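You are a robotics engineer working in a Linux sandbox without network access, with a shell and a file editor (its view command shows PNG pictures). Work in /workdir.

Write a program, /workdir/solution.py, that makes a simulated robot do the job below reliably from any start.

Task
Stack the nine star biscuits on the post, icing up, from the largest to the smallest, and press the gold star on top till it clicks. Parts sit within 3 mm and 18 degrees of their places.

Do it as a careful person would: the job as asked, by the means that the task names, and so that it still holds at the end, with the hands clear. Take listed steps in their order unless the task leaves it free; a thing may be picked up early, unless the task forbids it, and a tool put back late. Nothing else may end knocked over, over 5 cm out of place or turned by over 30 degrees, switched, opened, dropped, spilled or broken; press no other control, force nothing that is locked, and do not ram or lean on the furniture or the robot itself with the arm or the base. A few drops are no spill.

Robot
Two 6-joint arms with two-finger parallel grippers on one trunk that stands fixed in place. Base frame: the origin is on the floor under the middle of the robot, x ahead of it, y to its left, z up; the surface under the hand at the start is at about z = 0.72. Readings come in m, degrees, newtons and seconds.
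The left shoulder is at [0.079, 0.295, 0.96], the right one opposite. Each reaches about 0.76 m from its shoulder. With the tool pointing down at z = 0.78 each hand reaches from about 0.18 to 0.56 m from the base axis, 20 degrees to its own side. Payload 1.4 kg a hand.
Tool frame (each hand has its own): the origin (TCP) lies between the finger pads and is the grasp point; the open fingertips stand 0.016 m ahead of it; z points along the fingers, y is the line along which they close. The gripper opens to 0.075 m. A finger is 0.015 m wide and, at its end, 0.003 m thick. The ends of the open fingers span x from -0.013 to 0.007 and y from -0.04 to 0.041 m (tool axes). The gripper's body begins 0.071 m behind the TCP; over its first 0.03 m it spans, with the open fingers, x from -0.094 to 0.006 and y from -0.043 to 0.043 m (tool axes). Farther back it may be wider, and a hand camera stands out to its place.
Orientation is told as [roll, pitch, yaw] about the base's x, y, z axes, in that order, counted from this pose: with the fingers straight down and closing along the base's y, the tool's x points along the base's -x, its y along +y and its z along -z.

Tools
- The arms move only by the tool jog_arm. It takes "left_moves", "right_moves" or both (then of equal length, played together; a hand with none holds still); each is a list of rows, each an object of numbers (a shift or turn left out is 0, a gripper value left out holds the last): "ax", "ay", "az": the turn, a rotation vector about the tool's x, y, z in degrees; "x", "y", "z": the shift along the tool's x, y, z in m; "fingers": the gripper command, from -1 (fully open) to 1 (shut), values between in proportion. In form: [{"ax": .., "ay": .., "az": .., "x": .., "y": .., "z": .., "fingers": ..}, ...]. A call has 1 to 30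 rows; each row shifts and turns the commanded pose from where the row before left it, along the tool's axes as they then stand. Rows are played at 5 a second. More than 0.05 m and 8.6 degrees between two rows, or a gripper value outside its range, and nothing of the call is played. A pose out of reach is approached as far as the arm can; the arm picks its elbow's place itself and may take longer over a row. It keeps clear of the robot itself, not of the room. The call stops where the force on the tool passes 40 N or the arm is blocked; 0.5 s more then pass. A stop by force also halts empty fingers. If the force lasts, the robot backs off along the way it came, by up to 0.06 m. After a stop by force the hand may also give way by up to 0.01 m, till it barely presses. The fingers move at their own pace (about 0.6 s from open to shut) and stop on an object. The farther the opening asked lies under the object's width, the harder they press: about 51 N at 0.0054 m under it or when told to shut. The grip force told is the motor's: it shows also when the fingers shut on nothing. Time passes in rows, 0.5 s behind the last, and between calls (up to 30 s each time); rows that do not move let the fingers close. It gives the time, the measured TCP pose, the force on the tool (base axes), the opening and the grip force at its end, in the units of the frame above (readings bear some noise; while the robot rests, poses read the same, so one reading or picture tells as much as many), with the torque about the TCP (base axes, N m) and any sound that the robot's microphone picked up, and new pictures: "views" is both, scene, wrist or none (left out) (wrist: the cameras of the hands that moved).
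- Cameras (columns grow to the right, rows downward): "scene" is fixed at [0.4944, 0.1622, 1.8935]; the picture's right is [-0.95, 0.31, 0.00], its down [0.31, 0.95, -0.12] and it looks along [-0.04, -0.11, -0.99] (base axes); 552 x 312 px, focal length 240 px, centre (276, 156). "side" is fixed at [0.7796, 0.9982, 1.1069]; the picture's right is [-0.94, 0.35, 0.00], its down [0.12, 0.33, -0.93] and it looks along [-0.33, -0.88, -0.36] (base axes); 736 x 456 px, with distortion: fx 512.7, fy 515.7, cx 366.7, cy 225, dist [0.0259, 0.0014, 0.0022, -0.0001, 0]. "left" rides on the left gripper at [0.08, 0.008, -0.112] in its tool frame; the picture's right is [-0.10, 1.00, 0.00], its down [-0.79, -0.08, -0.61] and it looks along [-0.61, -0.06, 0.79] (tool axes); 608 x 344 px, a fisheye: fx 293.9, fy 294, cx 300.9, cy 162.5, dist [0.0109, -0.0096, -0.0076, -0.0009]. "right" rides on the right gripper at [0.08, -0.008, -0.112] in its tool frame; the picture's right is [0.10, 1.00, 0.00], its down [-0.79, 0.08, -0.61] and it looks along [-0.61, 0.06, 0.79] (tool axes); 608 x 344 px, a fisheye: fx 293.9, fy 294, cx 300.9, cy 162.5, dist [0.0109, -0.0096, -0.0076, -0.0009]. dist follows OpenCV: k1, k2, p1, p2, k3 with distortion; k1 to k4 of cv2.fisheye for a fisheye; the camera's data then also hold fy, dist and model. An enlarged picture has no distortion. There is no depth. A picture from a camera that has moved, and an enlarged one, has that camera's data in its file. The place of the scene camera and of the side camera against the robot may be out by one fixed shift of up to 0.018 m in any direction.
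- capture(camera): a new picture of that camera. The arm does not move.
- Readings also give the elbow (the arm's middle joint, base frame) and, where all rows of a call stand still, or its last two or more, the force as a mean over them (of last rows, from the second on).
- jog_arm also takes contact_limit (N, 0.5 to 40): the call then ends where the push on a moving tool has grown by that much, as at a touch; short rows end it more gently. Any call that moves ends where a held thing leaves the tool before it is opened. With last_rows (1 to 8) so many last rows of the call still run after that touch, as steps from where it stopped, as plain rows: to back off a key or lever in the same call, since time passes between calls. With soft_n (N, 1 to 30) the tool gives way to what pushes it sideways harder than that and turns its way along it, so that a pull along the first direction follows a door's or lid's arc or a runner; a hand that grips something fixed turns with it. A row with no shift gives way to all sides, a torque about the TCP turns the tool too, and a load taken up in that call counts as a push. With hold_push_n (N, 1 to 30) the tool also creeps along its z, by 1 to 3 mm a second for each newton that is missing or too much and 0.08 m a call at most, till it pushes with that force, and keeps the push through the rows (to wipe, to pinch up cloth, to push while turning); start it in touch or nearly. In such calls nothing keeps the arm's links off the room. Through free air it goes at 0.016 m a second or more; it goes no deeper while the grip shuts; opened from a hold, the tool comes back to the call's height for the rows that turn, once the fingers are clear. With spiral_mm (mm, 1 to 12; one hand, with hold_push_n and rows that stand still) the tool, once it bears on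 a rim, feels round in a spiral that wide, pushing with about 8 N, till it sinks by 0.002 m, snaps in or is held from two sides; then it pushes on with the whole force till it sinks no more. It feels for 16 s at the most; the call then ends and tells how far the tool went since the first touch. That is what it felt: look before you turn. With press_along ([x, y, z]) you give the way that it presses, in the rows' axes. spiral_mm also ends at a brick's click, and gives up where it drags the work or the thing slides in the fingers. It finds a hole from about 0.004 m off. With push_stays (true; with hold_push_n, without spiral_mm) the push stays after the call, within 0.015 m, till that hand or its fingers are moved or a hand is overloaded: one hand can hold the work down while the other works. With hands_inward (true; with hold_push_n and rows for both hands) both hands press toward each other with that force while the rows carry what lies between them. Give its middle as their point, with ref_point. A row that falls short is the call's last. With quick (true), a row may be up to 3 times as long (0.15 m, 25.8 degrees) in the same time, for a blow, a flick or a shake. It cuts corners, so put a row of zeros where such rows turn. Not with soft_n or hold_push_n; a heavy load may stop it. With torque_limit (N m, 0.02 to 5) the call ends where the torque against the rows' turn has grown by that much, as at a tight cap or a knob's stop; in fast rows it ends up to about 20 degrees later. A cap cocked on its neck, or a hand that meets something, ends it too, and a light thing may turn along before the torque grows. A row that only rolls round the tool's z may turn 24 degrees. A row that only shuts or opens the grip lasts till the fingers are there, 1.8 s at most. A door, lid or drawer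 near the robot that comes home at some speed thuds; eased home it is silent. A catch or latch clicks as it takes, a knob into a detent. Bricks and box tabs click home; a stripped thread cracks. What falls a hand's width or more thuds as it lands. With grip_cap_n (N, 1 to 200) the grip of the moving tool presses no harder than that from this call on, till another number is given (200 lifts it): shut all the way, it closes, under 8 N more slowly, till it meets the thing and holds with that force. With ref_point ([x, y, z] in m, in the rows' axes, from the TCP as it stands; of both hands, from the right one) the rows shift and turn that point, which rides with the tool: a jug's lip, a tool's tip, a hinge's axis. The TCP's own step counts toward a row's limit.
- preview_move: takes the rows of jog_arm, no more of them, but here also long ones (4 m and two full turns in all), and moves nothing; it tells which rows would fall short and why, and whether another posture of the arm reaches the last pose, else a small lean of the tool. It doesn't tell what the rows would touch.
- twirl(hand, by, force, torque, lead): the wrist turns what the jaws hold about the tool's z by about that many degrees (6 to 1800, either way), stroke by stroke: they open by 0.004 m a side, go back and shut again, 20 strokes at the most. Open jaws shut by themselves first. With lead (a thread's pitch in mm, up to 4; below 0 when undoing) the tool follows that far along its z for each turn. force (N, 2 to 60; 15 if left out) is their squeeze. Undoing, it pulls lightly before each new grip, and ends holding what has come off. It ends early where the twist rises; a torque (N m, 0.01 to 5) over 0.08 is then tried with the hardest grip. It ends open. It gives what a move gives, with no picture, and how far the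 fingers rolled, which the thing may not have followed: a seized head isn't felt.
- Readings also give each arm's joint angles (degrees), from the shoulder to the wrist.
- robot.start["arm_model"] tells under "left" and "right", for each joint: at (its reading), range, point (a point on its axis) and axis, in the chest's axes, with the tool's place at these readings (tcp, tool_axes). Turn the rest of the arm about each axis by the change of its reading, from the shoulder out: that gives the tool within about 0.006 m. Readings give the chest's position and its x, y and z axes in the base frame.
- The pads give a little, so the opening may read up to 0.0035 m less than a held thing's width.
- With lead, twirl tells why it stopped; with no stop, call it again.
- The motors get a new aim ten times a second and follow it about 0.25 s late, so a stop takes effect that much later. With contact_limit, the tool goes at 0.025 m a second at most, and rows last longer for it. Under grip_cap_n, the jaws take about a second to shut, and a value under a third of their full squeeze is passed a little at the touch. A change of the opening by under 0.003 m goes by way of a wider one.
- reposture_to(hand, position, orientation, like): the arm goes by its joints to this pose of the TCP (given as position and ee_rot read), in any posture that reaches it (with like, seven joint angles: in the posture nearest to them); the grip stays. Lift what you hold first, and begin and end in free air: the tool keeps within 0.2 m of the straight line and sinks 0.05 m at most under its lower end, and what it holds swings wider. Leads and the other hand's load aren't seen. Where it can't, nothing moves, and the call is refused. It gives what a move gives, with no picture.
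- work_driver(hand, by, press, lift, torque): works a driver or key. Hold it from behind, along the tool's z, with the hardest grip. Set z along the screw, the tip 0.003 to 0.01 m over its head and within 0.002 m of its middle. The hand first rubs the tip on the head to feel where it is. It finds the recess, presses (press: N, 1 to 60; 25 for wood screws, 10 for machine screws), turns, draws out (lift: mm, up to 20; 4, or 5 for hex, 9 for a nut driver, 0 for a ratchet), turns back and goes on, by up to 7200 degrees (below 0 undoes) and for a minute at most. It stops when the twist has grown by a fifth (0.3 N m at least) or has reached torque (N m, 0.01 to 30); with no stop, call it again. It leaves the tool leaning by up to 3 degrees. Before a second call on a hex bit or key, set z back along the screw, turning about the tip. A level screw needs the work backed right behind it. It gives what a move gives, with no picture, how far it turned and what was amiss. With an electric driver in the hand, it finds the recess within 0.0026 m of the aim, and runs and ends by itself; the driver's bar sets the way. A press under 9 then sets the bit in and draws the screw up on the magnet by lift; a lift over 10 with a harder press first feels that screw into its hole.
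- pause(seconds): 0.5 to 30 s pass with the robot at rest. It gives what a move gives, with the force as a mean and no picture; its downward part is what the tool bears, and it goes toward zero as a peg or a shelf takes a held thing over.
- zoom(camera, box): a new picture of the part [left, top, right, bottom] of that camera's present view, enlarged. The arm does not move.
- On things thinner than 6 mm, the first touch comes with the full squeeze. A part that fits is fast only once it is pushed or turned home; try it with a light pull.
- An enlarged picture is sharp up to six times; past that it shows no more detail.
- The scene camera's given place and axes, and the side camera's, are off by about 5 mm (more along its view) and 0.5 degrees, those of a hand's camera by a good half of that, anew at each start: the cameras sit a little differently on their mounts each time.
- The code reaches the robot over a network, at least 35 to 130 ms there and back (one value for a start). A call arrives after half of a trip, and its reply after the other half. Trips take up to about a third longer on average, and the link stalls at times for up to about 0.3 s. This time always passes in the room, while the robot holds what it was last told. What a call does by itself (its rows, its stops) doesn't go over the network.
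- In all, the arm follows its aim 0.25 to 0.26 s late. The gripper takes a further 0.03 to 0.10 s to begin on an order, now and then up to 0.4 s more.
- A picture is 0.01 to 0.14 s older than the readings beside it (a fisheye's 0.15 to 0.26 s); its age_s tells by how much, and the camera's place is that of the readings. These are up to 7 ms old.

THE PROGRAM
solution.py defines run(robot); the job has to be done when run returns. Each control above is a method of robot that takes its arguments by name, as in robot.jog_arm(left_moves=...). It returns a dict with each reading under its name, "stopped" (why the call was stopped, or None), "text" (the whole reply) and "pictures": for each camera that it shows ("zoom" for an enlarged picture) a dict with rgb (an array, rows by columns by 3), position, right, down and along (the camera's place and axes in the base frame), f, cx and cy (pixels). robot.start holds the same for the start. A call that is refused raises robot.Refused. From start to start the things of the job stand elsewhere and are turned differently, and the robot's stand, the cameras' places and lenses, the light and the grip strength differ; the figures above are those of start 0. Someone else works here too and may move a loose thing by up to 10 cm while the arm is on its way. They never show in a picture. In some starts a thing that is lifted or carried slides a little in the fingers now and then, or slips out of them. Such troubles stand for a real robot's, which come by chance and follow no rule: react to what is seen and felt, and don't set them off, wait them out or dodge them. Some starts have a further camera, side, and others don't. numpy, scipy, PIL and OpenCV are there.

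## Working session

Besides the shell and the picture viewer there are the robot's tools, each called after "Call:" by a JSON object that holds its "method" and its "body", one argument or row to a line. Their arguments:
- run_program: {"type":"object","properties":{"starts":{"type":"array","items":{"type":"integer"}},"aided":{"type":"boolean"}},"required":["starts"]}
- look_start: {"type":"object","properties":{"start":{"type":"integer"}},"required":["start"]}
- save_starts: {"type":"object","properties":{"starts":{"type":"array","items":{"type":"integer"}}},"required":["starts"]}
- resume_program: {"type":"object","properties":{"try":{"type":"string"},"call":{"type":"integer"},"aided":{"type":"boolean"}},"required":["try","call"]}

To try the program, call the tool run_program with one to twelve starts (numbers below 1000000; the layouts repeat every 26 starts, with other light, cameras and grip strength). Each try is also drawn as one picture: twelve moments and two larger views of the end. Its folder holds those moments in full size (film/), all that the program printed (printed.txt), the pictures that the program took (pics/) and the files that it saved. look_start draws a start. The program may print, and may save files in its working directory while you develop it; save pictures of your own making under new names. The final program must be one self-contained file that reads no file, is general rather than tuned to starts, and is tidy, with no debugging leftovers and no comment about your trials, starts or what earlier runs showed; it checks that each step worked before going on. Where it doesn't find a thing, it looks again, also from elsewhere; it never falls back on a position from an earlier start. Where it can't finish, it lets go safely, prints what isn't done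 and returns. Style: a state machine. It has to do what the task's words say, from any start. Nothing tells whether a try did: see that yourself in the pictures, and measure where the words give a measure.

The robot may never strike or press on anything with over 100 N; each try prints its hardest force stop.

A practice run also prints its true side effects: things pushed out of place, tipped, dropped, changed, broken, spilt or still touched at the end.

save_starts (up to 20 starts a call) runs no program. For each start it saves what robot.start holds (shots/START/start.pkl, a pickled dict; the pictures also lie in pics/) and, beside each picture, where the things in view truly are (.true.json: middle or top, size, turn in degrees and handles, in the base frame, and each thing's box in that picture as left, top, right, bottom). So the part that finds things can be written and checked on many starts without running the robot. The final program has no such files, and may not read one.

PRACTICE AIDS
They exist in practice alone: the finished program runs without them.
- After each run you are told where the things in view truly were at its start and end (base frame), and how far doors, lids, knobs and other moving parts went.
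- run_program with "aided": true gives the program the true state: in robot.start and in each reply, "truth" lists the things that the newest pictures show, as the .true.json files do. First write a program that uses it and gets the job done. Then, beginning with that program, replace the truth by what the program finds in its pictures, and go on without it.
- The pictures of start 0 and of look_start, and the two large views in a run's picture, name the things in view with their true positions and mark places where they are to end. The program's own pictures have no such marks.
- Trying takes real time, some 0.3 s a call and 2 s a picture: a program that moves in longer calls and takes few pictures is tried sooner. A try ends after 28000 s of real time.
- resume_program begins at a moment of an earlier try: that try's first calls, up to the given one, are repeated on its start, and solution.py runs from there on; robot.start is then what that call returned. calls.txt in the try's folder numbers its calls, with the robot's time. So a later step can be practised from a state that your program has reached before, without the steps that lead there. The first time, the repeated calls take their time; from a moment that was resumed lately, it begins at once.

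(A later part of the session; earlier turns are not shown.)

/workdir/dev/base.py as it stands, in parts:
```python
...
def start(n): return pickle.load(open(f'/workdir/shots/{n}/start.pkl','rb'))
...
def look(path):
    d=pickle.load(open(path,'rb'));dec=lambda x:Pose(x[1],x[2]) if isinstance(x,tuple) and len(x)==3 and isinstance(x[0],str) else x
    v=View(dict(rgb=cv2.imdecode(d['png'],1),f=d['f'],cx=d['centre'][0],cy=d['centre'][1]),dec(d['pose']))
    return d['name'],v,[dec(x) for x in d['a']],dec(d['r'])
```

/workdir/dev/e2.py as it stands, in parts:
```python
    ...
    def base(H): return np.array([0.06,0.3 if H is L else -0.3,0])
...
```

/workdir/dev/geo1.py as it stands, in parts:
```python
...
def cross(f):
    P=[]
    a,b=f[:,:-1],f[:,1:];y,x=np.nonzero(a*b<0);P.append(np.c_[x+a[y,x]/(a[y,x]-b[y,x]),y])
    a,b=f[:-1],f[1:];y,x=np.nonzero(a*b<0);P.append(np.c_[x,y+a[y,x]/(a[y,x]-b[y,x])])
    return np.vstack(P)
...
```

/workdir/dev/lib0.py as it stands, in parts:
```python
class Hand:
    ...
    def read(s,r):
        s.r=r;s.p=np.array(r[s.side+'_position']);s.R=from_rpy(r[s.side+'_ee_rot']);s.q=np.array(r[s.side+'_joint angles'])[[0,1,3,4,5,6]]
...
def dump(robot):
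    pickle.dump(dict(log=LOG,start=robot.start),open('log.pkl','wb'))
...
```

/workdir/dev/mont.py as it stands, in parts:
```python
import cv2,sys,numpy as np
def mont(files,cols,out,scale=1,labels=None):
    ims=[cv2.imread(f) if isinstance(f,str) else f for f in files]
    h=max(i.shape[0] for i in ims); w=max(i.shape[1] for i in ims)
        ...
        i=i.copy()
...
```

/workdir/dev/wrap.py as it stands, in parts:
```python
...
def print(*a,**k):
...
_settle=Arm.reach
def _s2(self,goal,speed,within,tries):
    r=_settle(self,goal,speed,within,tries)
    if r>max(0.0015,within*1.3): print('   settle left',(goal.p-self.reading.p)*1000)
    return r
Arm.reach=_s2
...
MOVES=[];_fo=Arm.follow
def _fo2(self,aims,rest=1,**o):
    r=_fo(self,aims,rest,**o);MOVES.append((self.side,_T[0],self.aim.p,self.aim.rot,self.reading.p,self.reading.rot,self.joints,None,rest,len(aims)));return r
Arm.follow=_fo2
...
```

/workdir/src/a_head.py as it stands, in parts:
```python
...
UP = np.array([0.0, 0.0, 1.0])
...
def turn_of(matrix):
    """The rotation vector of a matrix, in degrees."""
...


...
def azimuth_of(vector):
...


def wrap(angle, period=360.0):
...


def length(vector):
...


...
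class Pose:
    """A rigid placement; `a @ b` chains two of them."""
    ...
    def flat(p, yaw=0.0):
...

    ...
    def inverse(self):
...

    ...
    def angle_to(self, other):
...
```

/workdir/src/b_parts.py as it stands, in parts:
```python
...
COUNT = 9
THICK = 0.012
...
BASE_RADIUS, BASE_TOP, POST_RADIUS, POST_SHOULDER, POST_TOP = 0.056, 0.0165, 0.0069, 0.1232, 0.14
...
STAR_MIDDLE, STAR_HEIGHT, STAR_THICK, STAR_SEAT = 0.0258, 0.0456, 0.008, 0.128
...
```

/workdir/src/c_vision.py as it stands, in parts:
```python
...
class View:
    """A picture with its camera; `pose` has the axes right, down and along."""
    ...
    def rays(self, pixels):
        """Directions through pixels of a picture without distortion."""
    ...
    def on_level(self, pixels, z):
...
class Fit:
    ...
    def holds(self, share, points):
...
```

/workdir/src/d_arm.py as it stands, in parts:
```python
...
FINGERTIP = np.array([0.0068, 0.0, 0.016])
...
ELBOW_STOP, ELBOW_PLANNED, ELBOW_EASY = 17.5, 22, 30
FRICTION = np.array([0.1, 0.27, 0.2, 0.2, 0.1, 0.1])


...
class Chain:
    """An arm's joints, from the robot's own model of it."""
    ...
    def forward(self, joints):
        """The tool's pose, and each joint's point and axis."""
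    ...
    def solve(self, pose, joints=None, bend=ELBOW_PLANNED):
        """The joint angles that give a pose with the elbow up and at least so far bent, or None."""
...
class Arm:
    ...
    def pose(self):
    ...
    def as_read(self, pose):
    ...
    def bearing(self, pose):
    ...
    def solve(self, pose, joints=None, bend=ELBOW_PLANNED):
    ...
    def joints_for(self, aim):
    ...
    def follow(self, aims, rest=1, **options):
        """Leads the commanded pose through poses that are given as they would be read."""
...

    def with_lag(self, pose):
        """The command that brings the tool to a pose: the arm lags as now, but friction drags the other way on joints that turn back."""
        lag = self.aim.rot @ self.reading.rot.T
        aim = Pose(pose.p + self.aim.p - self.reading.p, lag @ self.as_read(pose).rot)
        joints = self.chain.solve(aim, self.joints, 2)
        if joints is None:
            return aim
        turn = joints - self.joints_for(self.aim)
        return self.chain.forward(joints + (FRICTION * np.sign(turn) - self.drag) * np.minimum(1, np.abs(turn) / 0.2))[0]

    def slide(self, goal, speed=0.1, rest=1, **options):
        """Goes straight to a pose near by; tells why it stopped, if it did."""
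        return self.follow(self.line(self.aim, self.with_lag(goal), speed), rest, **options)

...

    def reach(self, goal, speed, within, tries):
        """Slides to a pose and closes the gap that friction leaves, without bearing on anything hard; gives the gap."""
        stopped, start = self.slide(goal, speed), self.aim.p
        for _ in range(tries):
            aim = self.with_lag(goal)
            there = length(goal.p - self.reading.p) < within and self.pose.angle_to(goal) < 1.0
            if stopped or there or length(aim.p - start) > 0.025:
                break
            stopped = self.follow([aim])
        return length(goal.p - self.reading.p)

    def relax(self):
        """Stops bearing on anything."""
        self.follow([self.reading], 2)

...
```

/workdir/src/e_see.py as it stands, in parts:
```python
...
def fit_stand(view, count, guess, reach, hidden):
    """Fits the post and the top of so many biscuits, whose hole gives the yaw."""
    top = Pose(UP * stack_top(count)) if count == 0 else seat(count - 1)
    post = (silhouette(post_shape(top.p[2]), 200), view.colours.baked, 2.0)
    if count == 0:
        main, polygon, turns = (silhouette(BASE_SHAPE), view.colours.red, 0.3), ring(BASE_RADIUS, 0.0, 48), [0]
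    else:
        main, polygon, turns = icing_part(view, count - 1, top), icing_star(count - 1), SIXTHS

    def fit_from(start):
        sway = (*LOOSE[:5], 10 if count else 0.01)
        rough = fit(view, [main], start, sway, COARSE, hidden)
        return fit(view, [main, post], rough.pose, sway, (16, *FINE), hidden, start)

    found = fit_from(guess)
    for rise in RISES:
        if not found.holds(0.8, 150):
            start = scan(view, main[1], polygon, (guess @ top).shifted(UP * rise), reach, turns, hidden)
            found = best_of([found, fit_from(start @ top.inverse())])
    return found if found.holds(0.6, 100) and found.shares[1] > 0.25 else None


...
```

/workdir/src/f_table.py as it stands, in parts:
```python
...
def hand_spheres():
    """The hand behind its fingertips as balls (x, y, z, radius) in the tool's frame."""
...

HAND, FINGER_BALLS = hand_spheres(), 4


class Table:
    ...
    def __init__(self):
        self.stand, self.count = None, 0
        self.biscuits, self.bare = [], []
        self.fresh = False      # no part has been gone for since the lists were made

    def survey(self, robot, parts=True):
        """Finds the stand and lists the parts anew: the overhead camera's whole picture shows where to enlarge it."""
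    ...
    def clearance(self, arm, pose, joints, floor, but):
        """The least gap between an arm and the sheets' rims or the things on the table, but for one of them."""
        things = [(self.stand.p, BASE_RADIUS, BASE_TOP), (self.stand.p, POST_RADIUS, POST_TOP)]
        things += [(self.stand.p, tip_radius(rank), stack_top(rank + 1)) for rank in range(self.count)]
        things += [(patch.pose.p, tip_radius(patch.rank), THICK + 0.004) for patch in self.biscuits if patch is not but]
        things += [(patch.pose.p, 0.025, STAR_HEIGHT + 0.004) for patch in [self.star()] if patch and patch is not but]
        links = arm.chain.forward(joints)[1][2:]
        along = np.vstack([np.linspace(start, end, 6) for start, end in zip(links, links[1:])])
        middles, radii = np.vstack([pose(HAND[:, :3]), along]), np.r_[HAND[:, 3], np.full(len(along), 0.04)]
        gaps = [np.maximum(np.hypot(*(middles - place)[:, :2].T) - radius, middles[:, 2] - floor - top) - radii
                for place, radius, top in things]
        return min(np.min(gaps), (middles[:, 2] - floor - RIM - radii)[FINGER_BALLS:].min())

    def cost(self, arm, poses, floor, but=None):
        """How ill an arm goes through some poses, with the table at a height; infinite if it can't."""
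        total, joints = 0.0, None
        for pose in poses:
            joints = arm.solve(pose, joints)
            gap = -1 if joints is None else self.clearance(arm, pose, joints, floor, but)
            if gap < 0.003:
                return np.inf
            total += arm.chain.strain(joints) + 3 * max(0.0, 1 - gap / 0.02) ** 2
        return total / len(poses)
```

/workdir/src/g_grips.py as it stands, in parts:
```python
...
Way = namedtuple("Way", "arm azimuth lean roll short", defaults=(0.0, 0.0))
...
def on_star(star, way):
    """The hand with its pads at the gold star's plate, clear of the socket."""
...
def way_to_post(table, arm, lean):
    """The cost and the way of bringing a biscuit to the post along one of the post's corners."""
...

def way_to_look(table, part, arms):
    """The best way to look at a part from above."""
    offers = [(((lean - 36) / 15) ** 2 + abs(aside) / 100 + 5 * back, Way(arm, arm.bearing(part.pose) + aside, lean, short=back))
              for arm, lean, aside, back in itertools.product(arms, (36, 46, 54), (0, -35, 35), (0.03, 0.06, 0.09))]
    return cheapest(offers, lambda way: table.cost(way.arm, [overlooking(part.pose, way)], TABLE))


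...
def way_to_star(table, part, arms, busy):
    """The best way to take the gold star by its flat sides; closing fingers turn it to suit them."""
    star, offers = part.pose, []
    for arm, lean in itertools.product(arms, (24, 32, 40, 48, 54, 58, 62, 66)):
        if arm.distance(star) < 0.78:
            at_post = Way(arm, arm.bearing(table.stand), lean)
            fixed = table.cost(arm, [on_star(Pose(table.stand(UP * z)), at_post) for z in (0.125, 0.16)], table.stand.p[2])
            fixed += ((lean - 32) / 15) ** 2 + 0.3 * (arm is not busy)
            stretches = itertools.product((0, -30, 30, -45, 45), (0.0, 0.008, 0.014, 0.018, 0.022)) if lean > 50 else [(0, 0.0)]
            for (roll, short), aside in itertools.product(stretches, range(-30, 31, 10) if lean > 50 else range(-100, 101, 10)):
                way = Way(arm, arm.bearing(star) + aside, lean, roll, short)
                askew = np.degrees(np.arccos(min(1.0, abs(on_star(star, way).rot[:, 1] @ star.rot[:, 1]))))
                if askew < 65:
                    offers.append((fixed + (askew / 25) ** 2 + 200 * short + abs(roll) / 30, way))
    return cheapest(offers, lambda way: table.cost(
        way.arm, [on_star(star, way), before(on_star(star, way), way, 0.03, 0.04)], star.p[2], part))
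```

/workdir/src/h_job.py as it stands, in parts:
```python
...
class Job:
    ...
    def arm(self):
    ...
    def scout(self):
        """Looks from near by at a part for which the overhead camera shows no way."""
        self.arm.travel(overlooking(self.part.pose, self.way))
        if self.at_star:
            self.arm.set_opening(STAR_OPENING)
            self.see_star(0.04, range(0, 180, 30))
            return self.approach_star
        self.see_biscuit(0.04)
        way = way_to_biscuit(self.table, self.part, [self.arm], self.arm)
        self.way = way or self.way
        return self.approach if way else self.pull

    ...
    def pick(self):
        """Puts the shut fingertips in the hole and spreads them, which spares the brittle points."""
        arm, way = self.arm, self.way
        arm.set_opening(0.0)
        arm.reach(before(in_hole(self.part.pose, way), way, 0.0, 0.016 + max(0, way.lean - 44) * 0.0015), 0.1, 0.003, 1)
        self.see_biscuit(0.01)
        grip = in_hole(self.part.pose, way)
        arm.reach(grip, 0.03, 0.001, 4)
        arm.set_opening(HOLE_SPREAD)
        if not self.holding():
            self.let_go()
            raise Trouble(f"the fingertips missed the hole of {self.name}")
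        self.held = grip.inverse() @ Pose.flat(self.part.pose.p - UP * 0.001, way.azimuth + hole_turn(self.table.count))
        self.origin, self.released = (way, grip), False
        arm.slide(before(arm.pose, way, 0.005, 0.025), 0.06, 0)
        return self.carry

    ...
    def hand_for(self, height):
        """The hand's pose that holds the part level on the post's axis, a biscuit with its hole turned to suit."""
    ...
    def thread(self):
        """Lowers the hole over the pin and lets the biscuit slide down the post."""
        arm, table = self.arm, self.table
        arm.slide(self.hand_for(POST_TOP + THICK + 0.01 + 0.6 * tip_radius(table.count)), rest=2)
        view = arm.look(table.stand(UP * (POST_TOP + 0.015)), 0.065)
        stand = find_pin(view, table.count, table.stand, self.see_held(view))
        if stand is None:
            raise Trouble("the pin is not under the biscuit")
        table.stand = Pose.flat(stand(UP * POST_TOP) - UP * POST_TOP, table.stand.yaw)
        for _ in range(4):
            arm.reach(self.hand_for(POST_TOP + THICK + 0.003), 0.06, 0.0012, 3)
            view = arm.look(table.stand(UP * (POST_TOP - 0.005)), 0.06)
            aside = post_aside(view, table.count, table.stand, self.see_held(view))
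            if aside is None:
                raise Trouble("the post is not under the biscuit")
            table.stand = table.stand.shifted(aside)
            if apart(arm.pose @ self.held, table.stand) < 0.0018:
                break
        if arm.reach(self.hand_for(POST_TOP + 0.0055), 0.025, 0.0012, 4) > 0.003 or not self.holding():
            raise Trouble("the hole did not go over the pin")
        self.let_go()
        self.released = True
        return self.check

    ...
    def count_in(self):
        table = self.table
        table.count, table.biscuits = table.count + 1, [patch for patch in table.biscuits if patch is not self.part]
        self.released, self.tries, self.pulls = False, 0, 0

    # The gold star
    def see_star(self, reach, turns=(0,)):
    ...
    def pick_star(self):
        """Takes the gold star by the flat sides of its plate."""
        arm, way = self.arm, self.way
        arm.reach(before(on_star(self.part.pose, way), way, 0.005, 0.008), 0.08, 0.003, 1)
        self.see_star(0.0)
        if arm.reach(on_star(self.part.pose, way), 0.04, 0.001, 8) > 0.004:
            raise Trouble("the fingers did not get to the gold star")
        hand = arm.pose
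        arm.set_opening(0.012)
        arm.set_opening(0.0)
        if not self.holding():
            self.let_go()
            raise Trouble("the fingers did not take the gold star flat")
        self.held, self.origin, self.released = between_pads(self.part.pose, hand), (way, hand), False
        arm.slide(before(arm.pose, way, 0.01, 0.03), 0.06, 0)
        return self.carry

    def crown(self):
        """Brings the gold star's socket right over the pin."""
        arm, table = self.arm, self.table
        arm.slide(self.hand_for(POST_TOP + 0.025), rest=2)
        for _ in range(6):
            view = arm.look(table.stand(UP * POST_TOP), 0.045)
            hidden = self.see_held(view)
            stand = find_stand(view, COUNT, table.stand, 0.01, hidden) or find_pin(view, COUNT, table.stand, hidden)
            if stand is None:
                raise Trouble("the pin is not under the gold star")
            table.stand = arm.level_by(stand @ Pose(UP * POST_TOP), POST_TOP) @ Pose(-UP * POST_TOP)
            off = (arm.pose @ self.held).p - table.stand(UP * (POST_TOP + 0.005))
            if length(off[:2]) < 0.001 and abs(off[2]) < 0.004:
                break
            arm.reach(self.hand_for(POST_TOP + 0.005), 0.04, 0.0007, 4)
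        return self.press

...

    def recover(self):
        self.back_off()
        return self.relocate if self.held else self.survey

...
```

View /tmp/m.png

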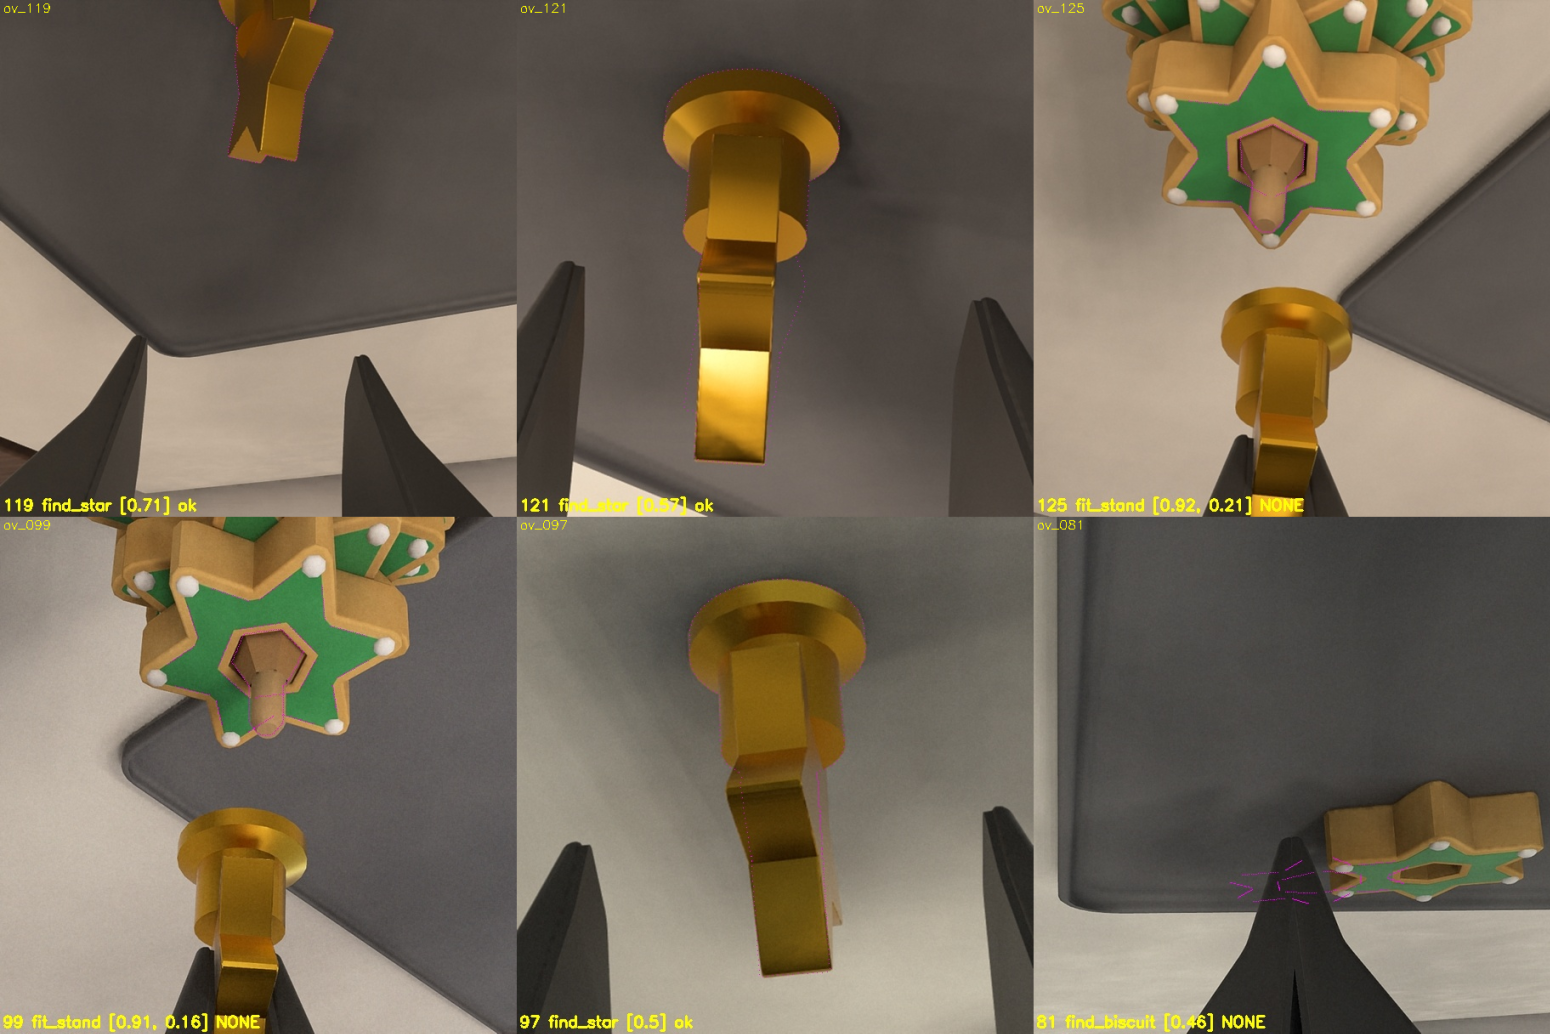

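```bash
cd /workdir && cat > /tmp/f3.py <<'E'
exec(open('/workdir/dev/base.py').read())
np.set_printoptions(precision=2,suppress=True,linewidth=220)
data=[]
for f in sorted(glob.glob('runs/02[45]*/moves.pkl')):
    M,S=pickle.load(open(f,'rb'))
    C={s:Chain(S,s) for s in('left','right')}
    for side in C:
        seq=[]
        for m in M:
            if m[0]!=side: continue
            c=C[side];q=c.solve(Pose(m[4],m[5]),m[6].copy(),2);a=c.solve(Pose(m[2],m[3]),m[6].copy(),2)
            if q is not None and a is not None: seq.append((a,q,m[8],m[9],m[1]))
        data.append(seq)
R=[]
for seq in data:
    for (a_,q_,*_),(a0,q0,r0,n0,t0),(a1,q1,r1,n1,t1) in zip(seq,seq[1:],seq[2:]):
        if n1==1 and r0 and r1 and np.abs(a1-a0).max()<3 and t1-t0<1.4: R.append((a1-a0,q1-q0,a0-a_,q0-q_,a0-q0,a1-q1))
R=np.array(R);print(R.shape);pickle.dump(R,open('/tmp/R.pkl','wb'))
for j in range(6):
    da,dq,pa,pq=R[:,0,j],R[:,1,j],R[:,2,j],R[:,3,j]
    print('J',j+1)
    for same in (1,-1):
        out=[]
        for lo,hi in ((0,0.05),(0.05,0.12),(0.12,0.22),(0.22,0.35),(0.35,0.5),(0.5,0.7),(0.7,1.0),(1,3)):
            m=(np.abs(da)>=lo)&(np.abs(da)<hi)&(np.sign(da)*np.sign(pa)==same)&(np.abs(pq)>0.15)
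            if m.sum()>3: y=dq[m]*np.sign(da[m]);out.append(f'{np.abs(da[m]).mean():.2f}->{y.mean():.2f}±{y.std():.2f}({m.sum()})')
        print('  ','same' if same>0 else 'back',' '.join(out))
E
python3 /tmp/f3.py; python3 - <<'E'
exec(open('/workdir/dev/base.py').read())
s=start(0);a=s['pictures']['scene']['rgb'];b=s['pictures']['side']['rgb']
A=cv2.resize(a[0:130,130:450],None,fx=4,fy=4,interpolation=cv2.INTER_CUBIC);B=cv2.resize(b[0:300,310:736],None,fx=3,fy=3,interpolation=cv2.INTER_CUBIC)
cv2.imwrite('/tmp/m.png',(255*(np.vstack([A[:,:1278],B])/255)**0.6).astype(np.uint8)[...,::-1])
E
```

```text
(483, 6, 6)
J 1
   same 0.02->0.07±0.09(24) 0.09->0.08±0.06(13) 0.16->0.15±0.12(17) 0.28->0.32±0.16(10)
   back 0.02->-0.01±0.08(18) 0.09->0.04±0.10(20) 0.17->0.12±0.08(37) 0.28->0.15±0.08(35) 0.41->0.26±0.09(26)
J 2
   same 0.02->0.11±0.09(18) 0.09->0.14±0.14(31) 0.17->0.23±0.18(36) 0.28->0.32±0.20(35) 0.41->0.42±0.19(27) 0.57->0.57±0.36(11) 0.81->0.48±0.49(8) 1.28->0.72±0.43(4)
   back 0.03->-0.13±0.14(11) 0.09->-0.08±0.12(10) 0.16->-0.07±0.23(9) 0.30->-0.01±0.22(17) 0.43->-0.05±0.22(19) 0.60->0.07±0.14(23) 0.82->0.10±0.13(59) 1.25->0.39±0.46(9)
J 3
   same 0.03->0.39±0.50(16) 0.08->0.27±0.27(28) 0.17->0.29±0.27(30) 0.29->0.45±0.42(25) 0.43->0.40±0.32(24) 0.59->0.63±0.60(20) 0.79->0.86±0.44(11) 1.23->1.41±0.51(9)
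   back 0.03->-0.27±0.08(4) 0.07->-0.03±0.15(8) 0.17->-0.03±0.41(13) 0.28->-0.03±0.13(18) 0.43->0.10±0.27(20) 0.63->0.21±0.26(43) 0.83->0.39±0.35(74) 1.27->0.72±0.55(48)
J 4
   same 0.02->0.22±0.28(14) 0.08->0.23±0.30(28) 0.17->0.27±0.31(28) 0.29->0.35±0.30(25) 0.43->0.58±0.30(23) 0.59->0.58±0.36(31) 0.86->0.84±0.46(22) 1.36->1.03±0.62(12)
   back 0.02->-0.14±0.15(5) 0.09->-0.32±0.44(11) 0.17->-0.07±0.17(9) 0.28->-0.08±0.32(23) 0.42->0.05±0.32(21) 0.62->0.22±0.30(40) 0.84->0.52±0.36(74) 1.19->0.82±0.52(42)
J 5
   same 0.02->0.03±0.08(22) 0.09->0.16±0.17(19) 0.17->0.22±0.20(15) 0.28->0.28±0.16(13) 0.41->0.37±0.21(9)
   back 0.03->0.01±0.08(13) 0.09->0.01±0.10(15) 0.18->0.04±0.13(23) 0.29->0.11±0.16(41) 0.42->0.16±0.16(39) 0.57->0.32±0.18(24)
J 6
   same 0.02->0.08±0.13(17) 0.08->0.06±0.10(16) 0.16->0.17±0.13(12) 0.29->0.25±0.16(15) 0.42->0.35±0.21(10)
   back 0.02->-0.06±0.12(15) 0.09->-0.01±0.09(16) 0.16->0.04±0.11(32) 0.29->0.09±0.11(42) 0.42->0.20±0.14(35) 0.57->0.37±0.10(8)
```

View /tmp/m.png

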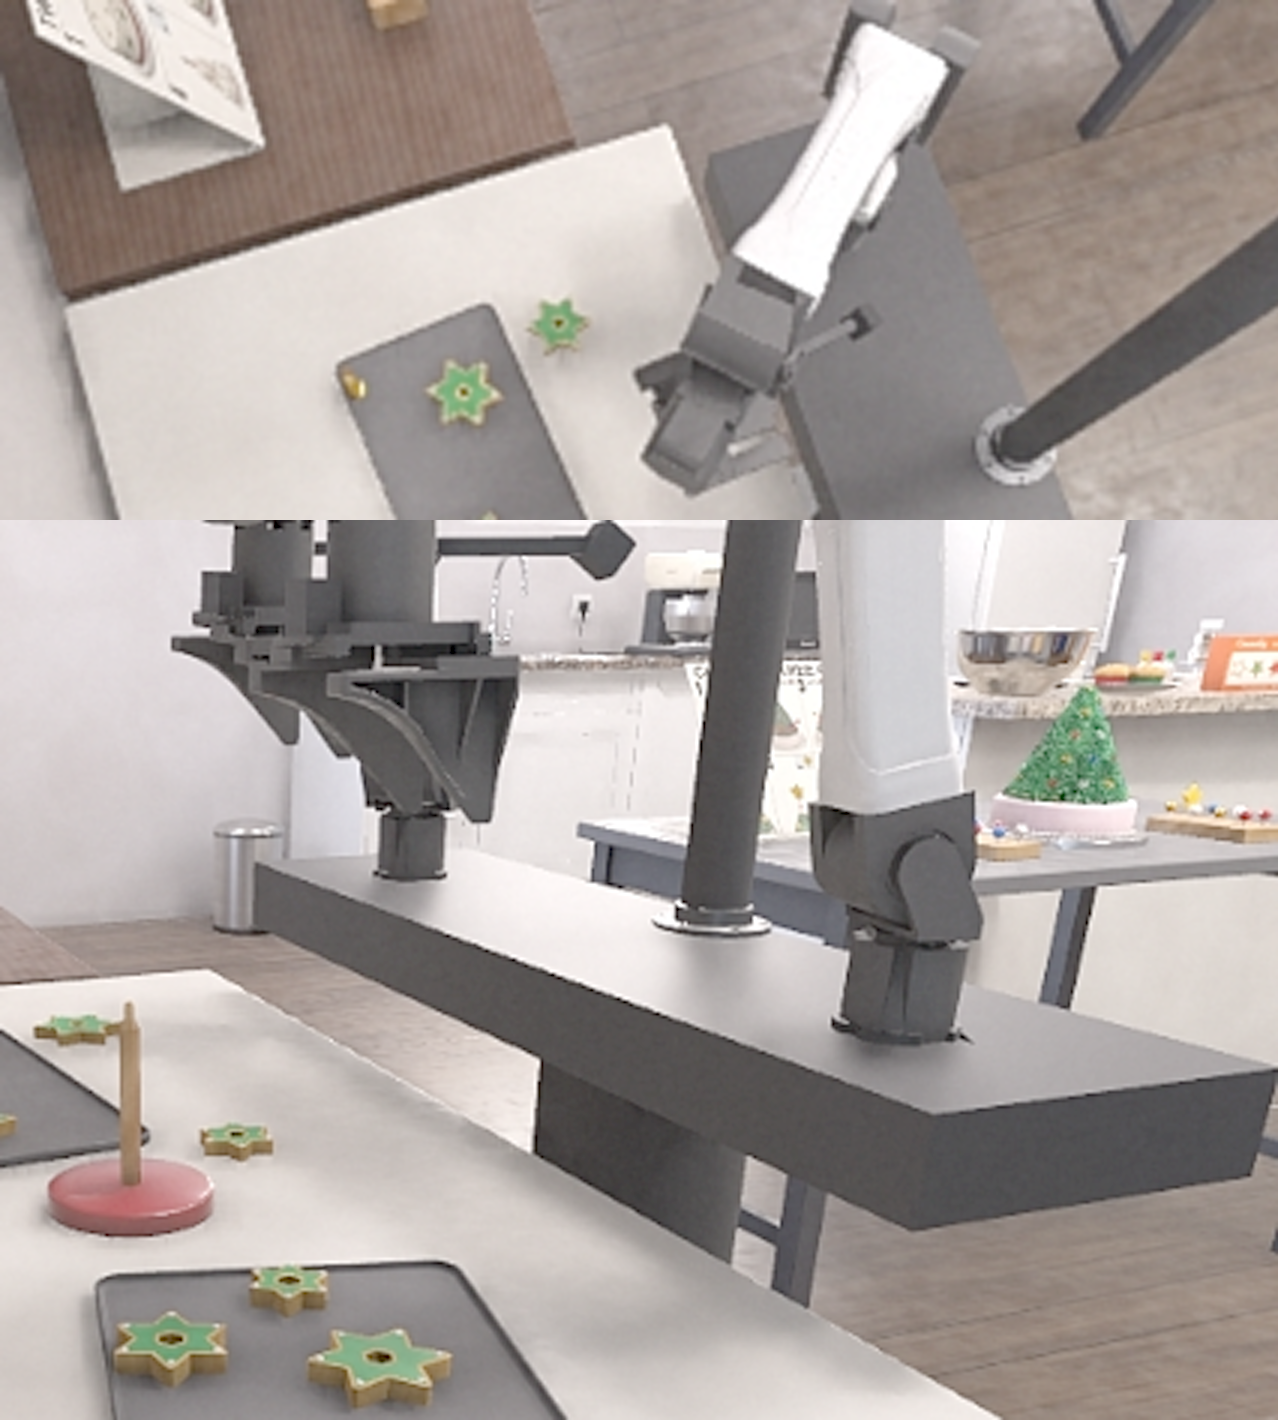

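```bash
cd /workdir && cat > /tmp/f4.py <<'E'
exec(open('/workdir/dev/base.py').read())
np.set_printoptions(precision=3,suppress=True,linewidth=220)
s=start(0);v=View(s['pictures']['side']);sc=View(s['pictures']['scene'])
for z in (0.88,0.893,0.905):
    print(z,v.on_level([(620.7,197.7),(735,183.5),(395.7,114.3)],z).tolist().__repr__()[:0],v.on_level([(620.7,197.7),(735,183.5),(395.7,114.3),(310+715/3,400/3+3)],z)[:,:2].round(3).tolist(),sc.on_level([(130+712/4,155/4),(130+835/4,515/4),(130+1015/4,445/4)],z)[:,:2].round(3).tolist())
p=v.on_level([(620.7,197.7)],0.893)[0];r=v.rays([(310+915/3,708/3)])[0];print('bottom',v.pose.p+r*(p[1]-v.pose.p[1])/r[1])
M,S=pickle.load(open('runs/025_start31/moves.pkl','rb'));c=Chain(S,'left')
for m in M:
    if 139<m[1]<141:
        for q,P in ((m[6],Pose(m[4],m[5])),(c.solve(Pose(m[2],m[3]),m[6].copy(),2),Pose(m[2],m[3]))):
            print(c.forward(q)[1][2:].tolist().__repr__()[:0],c.forward(q)[1][2:].round(3).tolist(),'cam',P([0.08,0,-0.114]))
        print(turn_of(m[3]@m[5].T))
np.set_printoptions(precision=1)
for run in ('025_start35','025_start28'):
    M,S=pickle.load(open(f'runs/{run}/moves.pkl','rb'));D=[]
    calls=[l.split() for l in open(f'runs/{run}/calls.txt') if l[0].isdigit()]
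    files=sorted(glob.glob(f'runs/{run}/pics/*zoom.json'));T=[float(c[1]) for c in calls if c[3]=='zoom']
    print(len(files),len(T),json.load(open(files[20])).keys())
    for f,t in zip(files,T):
        d=json.load(open(f))
        if d['position'][2]>1.5: continue
        m=max((m for m in M if m[1]<=t+0.06),key=lambda m:m[1])
        if t-m[1]>0.6: continue
        P=Pose(m[4],m[5]);D.append(np.r_[P.inverse()(np.array(d['position']))*1000,m[0]=='left',m[8]])
    D=np.array(D)
    for side in (0,1):
        E=D[D[:,3]==side][:,:3];e=np.linalg.norm(E-np.median(E,axis=0),axis=1);print(run,side,len(E),np.median(E,axis=0),np.percentile(e,[50,75,90,100]))
E
python3 /tmp/f4.py; head -12 runs/025_start35/calls.txt
```

```text
0.88  [[0.189, 0.463], [-0.038, 0.469], [0.182, -0.371], [-0.014, 0.05]] [[0.157, -0.413], [0.164, 0.02], [-0.048, 0.007]]
0.893  [[0.223, 0.494], [0.009, 0.499], [0.216, -0.293], [0.031, 0.104]] [[0.162, -0.405], [0.169, 0.022], [-0.041, 0.009]]
0.905  [[0.254, 0.522], [0.052, 0.527], [0.248, -0.22], [0.073, 0.155]] [[0.166, -0.398], [0.173, 0.024], [-0.034, 0.011]]
bottom [0.22  0.494 0.836]
 [[0.11, 0.186, 1.202], [0.191, -0.0, 1.053], [0.223, -0.073, 1.024], [0.228, -0.064, 0.973]] cam [ 0.168 -0.015  0.875]
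 [[0.124, 0.157, 1.186], [0.193, 0.001, 1.0], [0.225, -0.071, 0.971], [0.23, -0.062, 0.919]] cam [ 0.17  -0.012  0.822]
[0.299 0.452 0.152]
82 82 dict_keys(['position', 'right', 'down', 'along', 'f', 'cx', 'cy', 'age_s'])
025_start35 0 28 [  80.1   -8.6 -111.5] [0.3 0.5 0.6 1.1]
025_start35 1 38 [  80.2    8.8 -111.7] [0.4 0.5 0.7 1.1]
138 138 dict_keys(['position', 'right', 'down', 'along', 'f', 'cx', 'cy', 'age_s'])
025_start28 0 90 [  79.5   -8.  -110.9] [0.4 0.6 1.3 3.7]
025_start28 1 24 [  80.8    8.  -112.5] [0.4 0.5 0.8 1.3]
1 1.0 s jog_arm
2 4.9 s jog_arm
3 5.1 s zoom
4 9.4 s jog_arm
5 10.5 s jog_arm
6 14.1 s jog_arm
7 14.3 s zoom
8 18.7 s jog_arm
9 18.8 s capture
10 19.0 s zoom
11 19.2 s zoom
12 19.4 s zoom
```

```bash
cd /workdir && grep -A26 -m1 "scout k=3" runs/025_start28/log.txt | cut -c1-120; grep -A16 "crown k=9" runs/025_start35/log.txt | cut -c1-100 | tail -18; python3 - <<'E'
def sub(f,a,b,n=1):
    s=open(f).read();assert s.count(a)>=1,(f,a);open(f,'w').write(s.replace(a,b,n))
sub('src/e_see.py','''    return found if found.holds(0.6, 100) and found.shares[1] > 0.25 else None
''','''    return found if found.holds(0.6, 100) and (count == COUNT or found.shares[1] > 0.25) else None
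''')
sub('src/d_arm.py','FRICTION = np.array([0.1, 0.27, 0.2, 0.2, 0.1, 0.1])\n','''FRICTION = np.array([0.08, 0.32, 0.2, 0.22, 0.11, 0.1])     # how far each joint stays behind its command
READINESS = np.array([0.2, 0.09, 0.3, 1.5, 1.0, 1.5])       # how freely each joint is used for fine corrections
''')
s=open('src/d_arm.py').read()
i=s.index('    def with_lag');j=s.index('    def slide')
s=s[:i]+'''    def turned(self, turn):
        """The command that turns the joints by some angles; those that turn back have friction to overcome."""
        extra = (FRICTION * np.sign(turn) - self.drag) * np.clip(np.abs(turn) / 0.15 - 0.3, 0, 1)
        return self.chain.forward(self.joints_for(self.aim) + turn + extra)[0]

    def with_lag(self, pose):
        """The command that would bring the tool to a pose if the arm lagged as it does now."""
        lag = self.aim.rot @ self.reading.rot.T
        aim = Pose(pose.p + self.aim.p - self.reading.p, lag @ self.as_read(pose).rot)
        joints = self.chain.solve(aim, self.joints, 2)
        return aim if joints is None else self.turned(joints - self.joints_for(self.aim))

    def nudged(self, goal, point):
        """The command that closes a small gap at a point of the tool, mostly by the wrist, whose friction matters least."""
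        now, points, axes = self.chain.forward(self.joints)
        slopes = np.vstack([np.radians(np.cross(axes, now(point) - points).T) / 0.0005, axes.T])
        error = np.r_[(goal(point) - self.pose(point)) / 0.0005, turn_of(goal.rot @ self.pose.rot.T)]
        return self.turned(np.linalg.solve(slopes.T @ slopes + np.diag(READINESS ** -2.0), slopes.T @ error))

'''+s[j:]
i=s.index('    def reach');j=s.index('    def relax')
s=s[:i]+'''    def reach(self, goal, speed, within, tries, point=FINGERTIP):
        """Slides to a pose and closes the gap that friction leaves at a point, without bearing on anything hard; gives the gap."""
        stopped, start = self.slide(goal, speed), self.aim.p
        for attempt in range(tries):
            aim = self.nudged(goal, point)
            there = length(goal(point) - self.pose(point)) < within * (1 + attempt / 5) and self.pose.angle_to(goal) < 2.0
            if stopped or there or length(aim.p - start) > 0.025:
                break
            stopped = self.follow([aim])
        return length(goal(point) - self.pose(point))

'''+s[j:]
open('src/d_arm.py','w').write(s)
# the trunk, and ways that failed
sub('src/f_table.py','HAND, FINGER_BALLS = hand_spheres(), 4\n','HAND, FINGER_BALLS = hand_spheres(), 4\nTRUNK_FRONT, TRUNK_SIDE, TRUNK_TOP = 0.175, 0.45, 0.885\n')
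sub('src/f_table.py','''        self.fresh = False      # no part has been gone for since the lists were made
''','''        self.fresh = False      # no part has been gone for since the lists were made
        self.shunned = []       # ways that did not work for the part that is due
''')
sub('src/f_table.py','"""The least gap between an arm and the sheets\' rims or the things on the table, but for one of them."""','"""The least gap between an arm and the trunk, the sheets\' rims or the things on the table, but for one of them."""')
sub('src/f_table.py','''        return min(np.min(gaps),''','''        gaps.append(np.max([middles[:, 0] - TRUNK_FRONT, np.abs(middles[:, 1]) - TRUNK_SIDE, middles[:, 2] - TRUNK_TOP], axis=0) - radii)
        return min(np.min(gaps),''')
sub('src/f_table.py','''        return total / len(poses)
''','''        azimuth = azimuth_of(poses[0].rot[:, 2])
        return total / len(poses) + sum(way.arm is arm and abs(wrap(way.azimuth - azimuth)) < 15 for way in self.shunned)
''')
s=open('src/g_grips.py').read()
i=s.index('def way_to_look')
s=s[:i]+'''def way_to_pin(table, way):
    """The cost and the way of bringing the gold star, held as in a way, to the pin."""
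    stand, offers = table.stand, []
    for aside in (0, -20, 20):
        turned = way._replace(azimuth=way.arm.bearing(stand) + aside)
        poses = [on_star(Pose.flat(stand(UP * z), turned.azimuth), turned) for z in (STAR_SEAT, POST_TOP + 0.02)]
        offers.append((table.cost(way.arm, poses, stand.p[2]) + abs(aside) / 40, turned))
    return min(offers, key=lambda offer: offer[0])


'''+s[i:]
s=s.replace('''            at_post = Way(arm, arm.bearing(table.stand), lean)
            fixed = table.cost(arm, [on_star(Pose(table.stand(UP * z)), at_post) for z in (0.125, 0.16)], table.stand.p[2])
            fixed += ((lean - 32) / 15) ** 2 + 0.3 * (arm is not busy)
''','''            fixed = way_to_pin(table, Way(arm, 0.0, lean))[0] + ((lean - 36) / 15) ** 2 + 0.3 * (arm is not busy)
''')
open('src/g_grips.py','w').write(s)
sub('src/h_job.py','''        if self.at_star:
            self.way = self.way._replace(azimuth=arm.bearing(table.stand))
        else:
            self.way = way_to_post(table, arm, self.way.lean)[1]
''','''        _, self.way = way_to_pin(table, self.way) if self.at_star else way_to_post(table, arm, self.way.lean)
''')
sub('src/h_job.py','''    def recover(self):
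''','''    def recover(self):
        self.table.shunned.append(self.way)
''')
sub('src/h_job.py','''        self.released, self.tries, self.pulls = False, 0, 0
''','''        table.shunned, self.released, self.tries, self.pulls = [], False, 0, 0
''')
sub('src/h_job.py','self.see_star(0.0)','self.see_star(0.01, (0, -10, 10))')
sub('src/h_job.py','arm.reach(self.hand_for(POST_TOP + THICK + 0.003), 0.06, 0.0012, 3)','arm.reach(self.hand_for(POST_TOP + THICK + 0.003), 0.06, 0.001, 4)')
sub('src/h_job.py','arm.reach(self.hand_for(POST_TOP + 0.0055), 0.025, 0.0012, 4)','arm.reach(self.hand_for(POST_TOP + 0.0055), 0.025, 0.0012, 5)')
sub('src/h_job.py','arm.reach(grip, 0.03, 0.001, 4)','arm.reach(grip, 0.03, 0.0009, 5)')
sub('src/h_job.py','arm.reach(self.hand_for(POST_TOP + 0.005), 0.04, 0.0007, 4)','arm.reach(self.hand_for(POST_TOP + 0.005), 0.04, 0.0006, 4, self.held.p)')
sub('dev/wrap.py','''def _s2(self,goal,speed,within,tries):
    r=_settle(self,goal,speed,within,tries)
    if r>max(0.0015,within*1.3): print('   settle left',(goal.p-self.reading.p)*1000)
''','''def _s2(self,goal,speed,within,tries,point=FINGERTIP):
    n=len(MOVES);r=_settle(self,goal,speed,within,tries,point)
    if within<0.002: print('   settle',len(MOVES)-n-1,f'{r*1000:.1f}',(goal(point)-self.pose(point))*1000,f'{self.pose.angle_to(goal):.1f}')
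''')
sub('dev/wrap.py',"self.joints,None,rest","self.joints,self.reply[self.side+'_wrist_force'],rest")
E
(python3 /tmp/t5.py 0 1 2 3 4 5 6 7 8 9 10 11 12 > /tmp/a.txt &  python3 /tmp/t5.py 13 14 15 16 17 18 19 20 21 22 23 24 25 > /tmp/b.txt; wait); cat /tmp/a.txt /tmp/b.txt
```

```text
168s scout k=3 right az=-16 lean=46 r0 s90 open=2.0 calls=115
   [38] biscuit [0.97] 349 [-7.3  4.4  5. ] [-4.4  1.   2.1]
173s pull k=3 right az=-16 lean=46 r0 s90 open=2.0 calls=117
   [39] biscuit [0.99] 357 [-2.9  2.   5.2] [ 0.5  0.2 -0.3]
   [40] biscuit [0.98] 354 [ 1.9 -6.9 -2.7] [-0.9  0.1 -0.1]
   [41] biscuit [0.94] 340 [37.1 -9.8  1.2] [-0.2 -0.   0.2]
197s scout k=3 right az=-15 lean=46 r0 s60 open=0.0 calls=131
   [42] biscuit [0.97] 350 [ 7.4  4.  -2.8] [ 0.7 -0.1  0.4]
201s pull k=3 right az=-15 lean=46 r0 s60 open=0.0 calls=133
   [43] biscuit [0.99] 356 [-5.6 -0.4  2.5] [-0.   0.5 -0.4]
   [44] biscuit [0.98] 336 [ 6.4 -1.4  2.2] [ 0.3 -0.6  0.1]
   settle left [ 1.9 -0.3  1.5]
   [45] biscuit [0.95] 341 [44.  -6.9 -0. ] [ 0.1 -0.1 -0.7]
233s scout k=3 right az=-15 lean=46 r0 s90 open=0.0 calls=153
   [46] biscuit [0.97] 349 [ 3.9 -4.1 -5.4] [-0.2  0.   0.2]
237s pull k=3 right az=-15 lean=46 r0 s90 open=0.0 calls=155
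   [47] biscuit [0.99] 355 [-5.5  1.5  3.1] [-0.2  0.7 -0.2]
   [48] biscuit [0.98] 354 [ 3.3 -4.6 -0.5] [-0.   0.  -0.1]
   settle left [ 1.5  0.6 -0.1]
   [49] biscuit [0.94] 339 [ 43.1 -20.6   1.2] [-0.1 -0.1  0. ]
265s scout k=3 right az=-15 lean=46 r0 s90 open=0.0 calls=174
   [50] biscuit [0.97] 349 [ 6.3  0.8 -3. ] [ 0.2 -0.6  0.7]
269s pull k=3 right az=-15 lean=46 r0 s90 open=0.0 calls=176
   [51] biscuit [0.99] 355 [-6.2 -1.9  3.8] [-0.2  0.5 -0.6]
   [52] biscuit [0.99] 228 [14.4 -8.6 21.9] [-0.7 -2.7 -0.2]
   settle left [ 4.7 -0.5 -4.3]
   [53] biscuit [0.94] 340 [ 46.2 -21.9 -25.8] [0.7 2.7 0.1]
430s crown k=9 right az=35 lean=58 r0 s8 open=7.4 calls=280
   [94] star [0.91] 110 [-0.5 -0.4  0.2] [ 0.2 -0.3  0. ]
   [95] stand [0.88, 0.45] 284 [ 1.1 -1.4  0.6] [-0.2  0.7 -0.3]
   [96] star [0.91] 111 [ 0.3  0.2 -0.1] [-0.3  0.2  0. ]
   [97] stand [0.89, 0.46] 319 [-0.2  0.6 -0.2] [-0.1 -0.1  0.1]
436s press k=9 right az=35 lean=58 r0 s8 open=7.4 calls=287
   !! snap None
449s verify k=9 right az=35 lean=58 r0 s8 open=45.4 calls=298
   [98] star [0.89] 253 [-0.7  0.1  1.2] [ 0.1 -0.1  0.4]
The nine biscuits are stacked and the gold star has clicked.
451s leave k=9 right az=35 lean=58 r0 s8 open=45.4 calls=300
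end 457.1 301
0 9:r L40 roll0 rel-50 sk34 sh0 | 0.7
1 9:r L48 roll0 rel0 sk1 sh0 | 0.9
2 3:r L58 roll72 rel-15 sk10 sh0 | 9:r L32 roll0 rel-10 sk4 sh0 | 1.5
3 9:r L48 roll0 rel10 sk2 sh0 | 0.7
4 9:r L40 roll0 rel0 sk2 sh0 | 0.7
5 9:r L62 roll45 rel-10 sk32 sh14 | 4.8
6 9:r L54 roll-30 rel20 sk-27 sh0 | 1.2
7 9:r L40 roll0 rel50 sk-20 sh0 | 0.9
8 9:r L40 roll0 rel60 sk-1 sh0 | 0.6
9 9:r L58 roll0 rel10 sk-3 sh14 | 1.3
10 0:l L52 roll0 rel-0 sk0 sh0 | 6:l L52 roll-72 rel0 sk21 sh0 | 9:r L32 roll0 rel20 sk-6 sh0 | 1.5
11 9:r L40 roll0 rel-30 sk1 sh0 | 0.5
12 9:r L32 roll0 rel10 sk5 sh0 | 1.1
13 9:r L48 roll0 rel-20 sk20 sh0 | 0.7
14 0:l L52 roll0 rel5 sk0 sh0 | 6:l L54 roll-72 rel0 sk6 sh0 | 9:r L40 roll0 rel0 sk-4 sh0 | 1.4
15 8:l L54 roll-72 rel0 sk0 sh0 | 9:r L48 roll0 rel30 sk-9 sh0 | 0.8
16 9:r L54 roll-30 rel30 sk-39 sh0 | 1.1
17 9:r L32 roll0 rel20 sk0 sh0 | 0.6
18 9:r L24 roll0 rel100 sk-35 sh0 | 1.0
19 6:l L58 roll60 rel0 sk1 sh0 | 9:l L32 roll0 rel0 sk-13 sh0 | 1.2
20 9:r L32 roll0 rel30 sk1 sh0 | 0.6
21 9:r L32 roll0 rel-10 sk3 sh0 | 1.1
22 9:r L32 roll0 rel40 sk6 sh0 | 0.8
23 9:r L40 roll0 rel-30 sk24 sh0 | 0.7
24 9:r L32 roll0 rel-20 sk5 sh0 | 0.8
25 0:l L52 roll0 rel16 sk-10 sh0 | 9:r L32 roll0 rel-20 sk-2 sh0 | 0.9
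```

```bash
cd /workdir && grep -A14 -m1 "\[53\] biscuit" runs/025_start28/log.txt | cut -c1-120; cd runs/025_start28; python3 ../../dev/mont.py /tmp/m.png 4 0.62 ov_038.jpg ov_040.jpg ov_042.jpg ov_046.jpg ov_050.jpg ov_052.jpg ov_053.jpg ov_055.jpg; cd ../..; python3 - <<'E'
exec(open('/workdir/dev/base.py').read())
for i in (38,39,40,41,42,44,45,46,48,49,50,51,52,53,54,55):
    n,v,a,r=look(f'runs/025_start28/look_{i:03d}.pkl');print(i,r.p*1000,round(r.yaw))
M,S=pickle.load(open('runs/025_start28/moves.pkl','rb'))
for m in M:
    if 205<m[1]<232: print(m[1],Pose(m[4],m[5])(FINGERTIP)*1000,(m[2]-m[4])*1000,m[6][1:4],m[8],m[9])
E
```

```text
   [53] biscuit [0.94] 340 [ 46.2 -21.9 -25.8] [0.7 2.7 0.1]
297s scout k=3 right az=-15 lean=46 r0 s90 open=0.0 calls=193
   [54] biscuit [0.97] 349 [ 6.7  1.1 -2.7] [ 0.2 -0.5  0.8]
302s pull k=3 right az=-15 lean=46 r0 s90 open=0.0 calls=195
   [55] biscuit [0.99] 355 [-6.2 -2.   4.1] [-0.2  0.5 -0.7]
   [56] biscuit [0.98] 354 [ 6.1 -6.2 -0.9] [ 0. -0. -0.]
   settle left [ 6.2 -0.4  1.7]
   [57] biscuit [0.99] 355 [-13.1   9.2   1.5] [ 0.1 -0.1 11.7]
331s approach k=3 right az=-47 lean=48 r0 s0 open=0.0 calls=214
   [58] biscuit [0.98] 352 [ 7.8  3.9 -7.6] [1.2 0.3 0.5]
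336s pick k=3 right az=-46 lean=52 r0 s0 open=0.0 calls=216
   settle left [-4.8  0.6 -7.8]
   [59] biscuit [0.98] 351 [ 3.7 -4.9  1. ] [-0.1  0.1 -0.4]
347s carry k=3 right az=-46 lean=52 r0 s0 open=7.0 calls=226
   [60] biscuit [0.54] 128 None
38 [ 766.4 -498.5  750.3] 23
39 [ 765.1 -489.2  755.5] 22
40 [ 767.2 -496.6  753. ] 22
41 [ 764.4 -495.3  754.1] 22
42 [ 771.7 -491.1  751.3] 23
44 [ 773.  -494.1  756.2] 22
45 [ 771.1 -490.5  756.1] 22
46 [ 774.9 -494.7  750.6] 22
48 [ 773.5 -497.1  753.4] 22
49 [ 773.3 -494.6  754.6] 22
50 [ 779.5 -493.7  751.5] 22
51 [ 772.4 -496.   754.4] 22
52 [ 787.4 -504.4  776.5] 21
53 [ 769.3 -494.6  749.4] 21
54 [ 779.1 -494.3  751.3] 22
55 [ 771.9 -496.6  754.6] 22
207.6 [ 755.8 -485.1  815.4] [ 1.4  1.9 -4.3] [68.8 57.6 -5.7] 2 17
213.0 [ 771.1 -494.9  780.9] [-0.1  2.2 -5.3] [83.3 38.  -2.5] 1 20
214.2 [ 764.6 -493.9  767.3] [ 4.6  0.  10.2] [83.2 39.7 -2.4] 1 1
215.2 [ 770.8 -494.9  782.8] [ 3.9 -0.4  8.6] [82.5 39.1 -3.1] 1 1
216.2 [ 768.5 -495.1  776.5] [ 1.6 -0.2  3.2] [82.9 39.6 -3.4] 1 1
218.0 [ 772.3 -495.5  760.1] [ 3.  -0.4  1.8] [87.5 34.2 -3. ] 1 4
219.1 [ 775.5 -495.5  764.2] [-0.9 -0.5 -4.9] [88.1 32.1 -2. ] 1 1
220.1 [ 773.9 -496.1  759.3] [-1.7 -1.  -5.9] [88.6 31.9 -1.7] 1 1
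221.1 [ 773.5 -495.6  757. ] [-1.4 -1.2 -4.1] [88.7 32.  -1.9] 1 1
222.3 [ 774.  -494.3  757.2] [-1.8 -3.1 -1.7] [88.9 31.7 -1.8] 1 1
223.4 [ 772.9 -498.2  757.2] [-1.7 -1.3 -2.6] [88.9 31.9 -2.1] 1 1
224.4 [ 773.  -496.2  756.8] [-2.2  0.2 -5.4] [88.7 32.2 -2.1] 1 1
225.4 [ 775.6 -497.2  755.8] [ -6.    1.5 -20.2] [89.7 31.5 -3.7] 1 1
229.9 [ 709.5 -480.8  750.5] [ -7.5   3.5 -14.8] [ 70.5  75.5 -28.9] 1 18
231.1 [ 710.  -481.2  751.8] [-0.5  0.4 -1.2] [ 70.5  75.5 -29.2] 2 1
```

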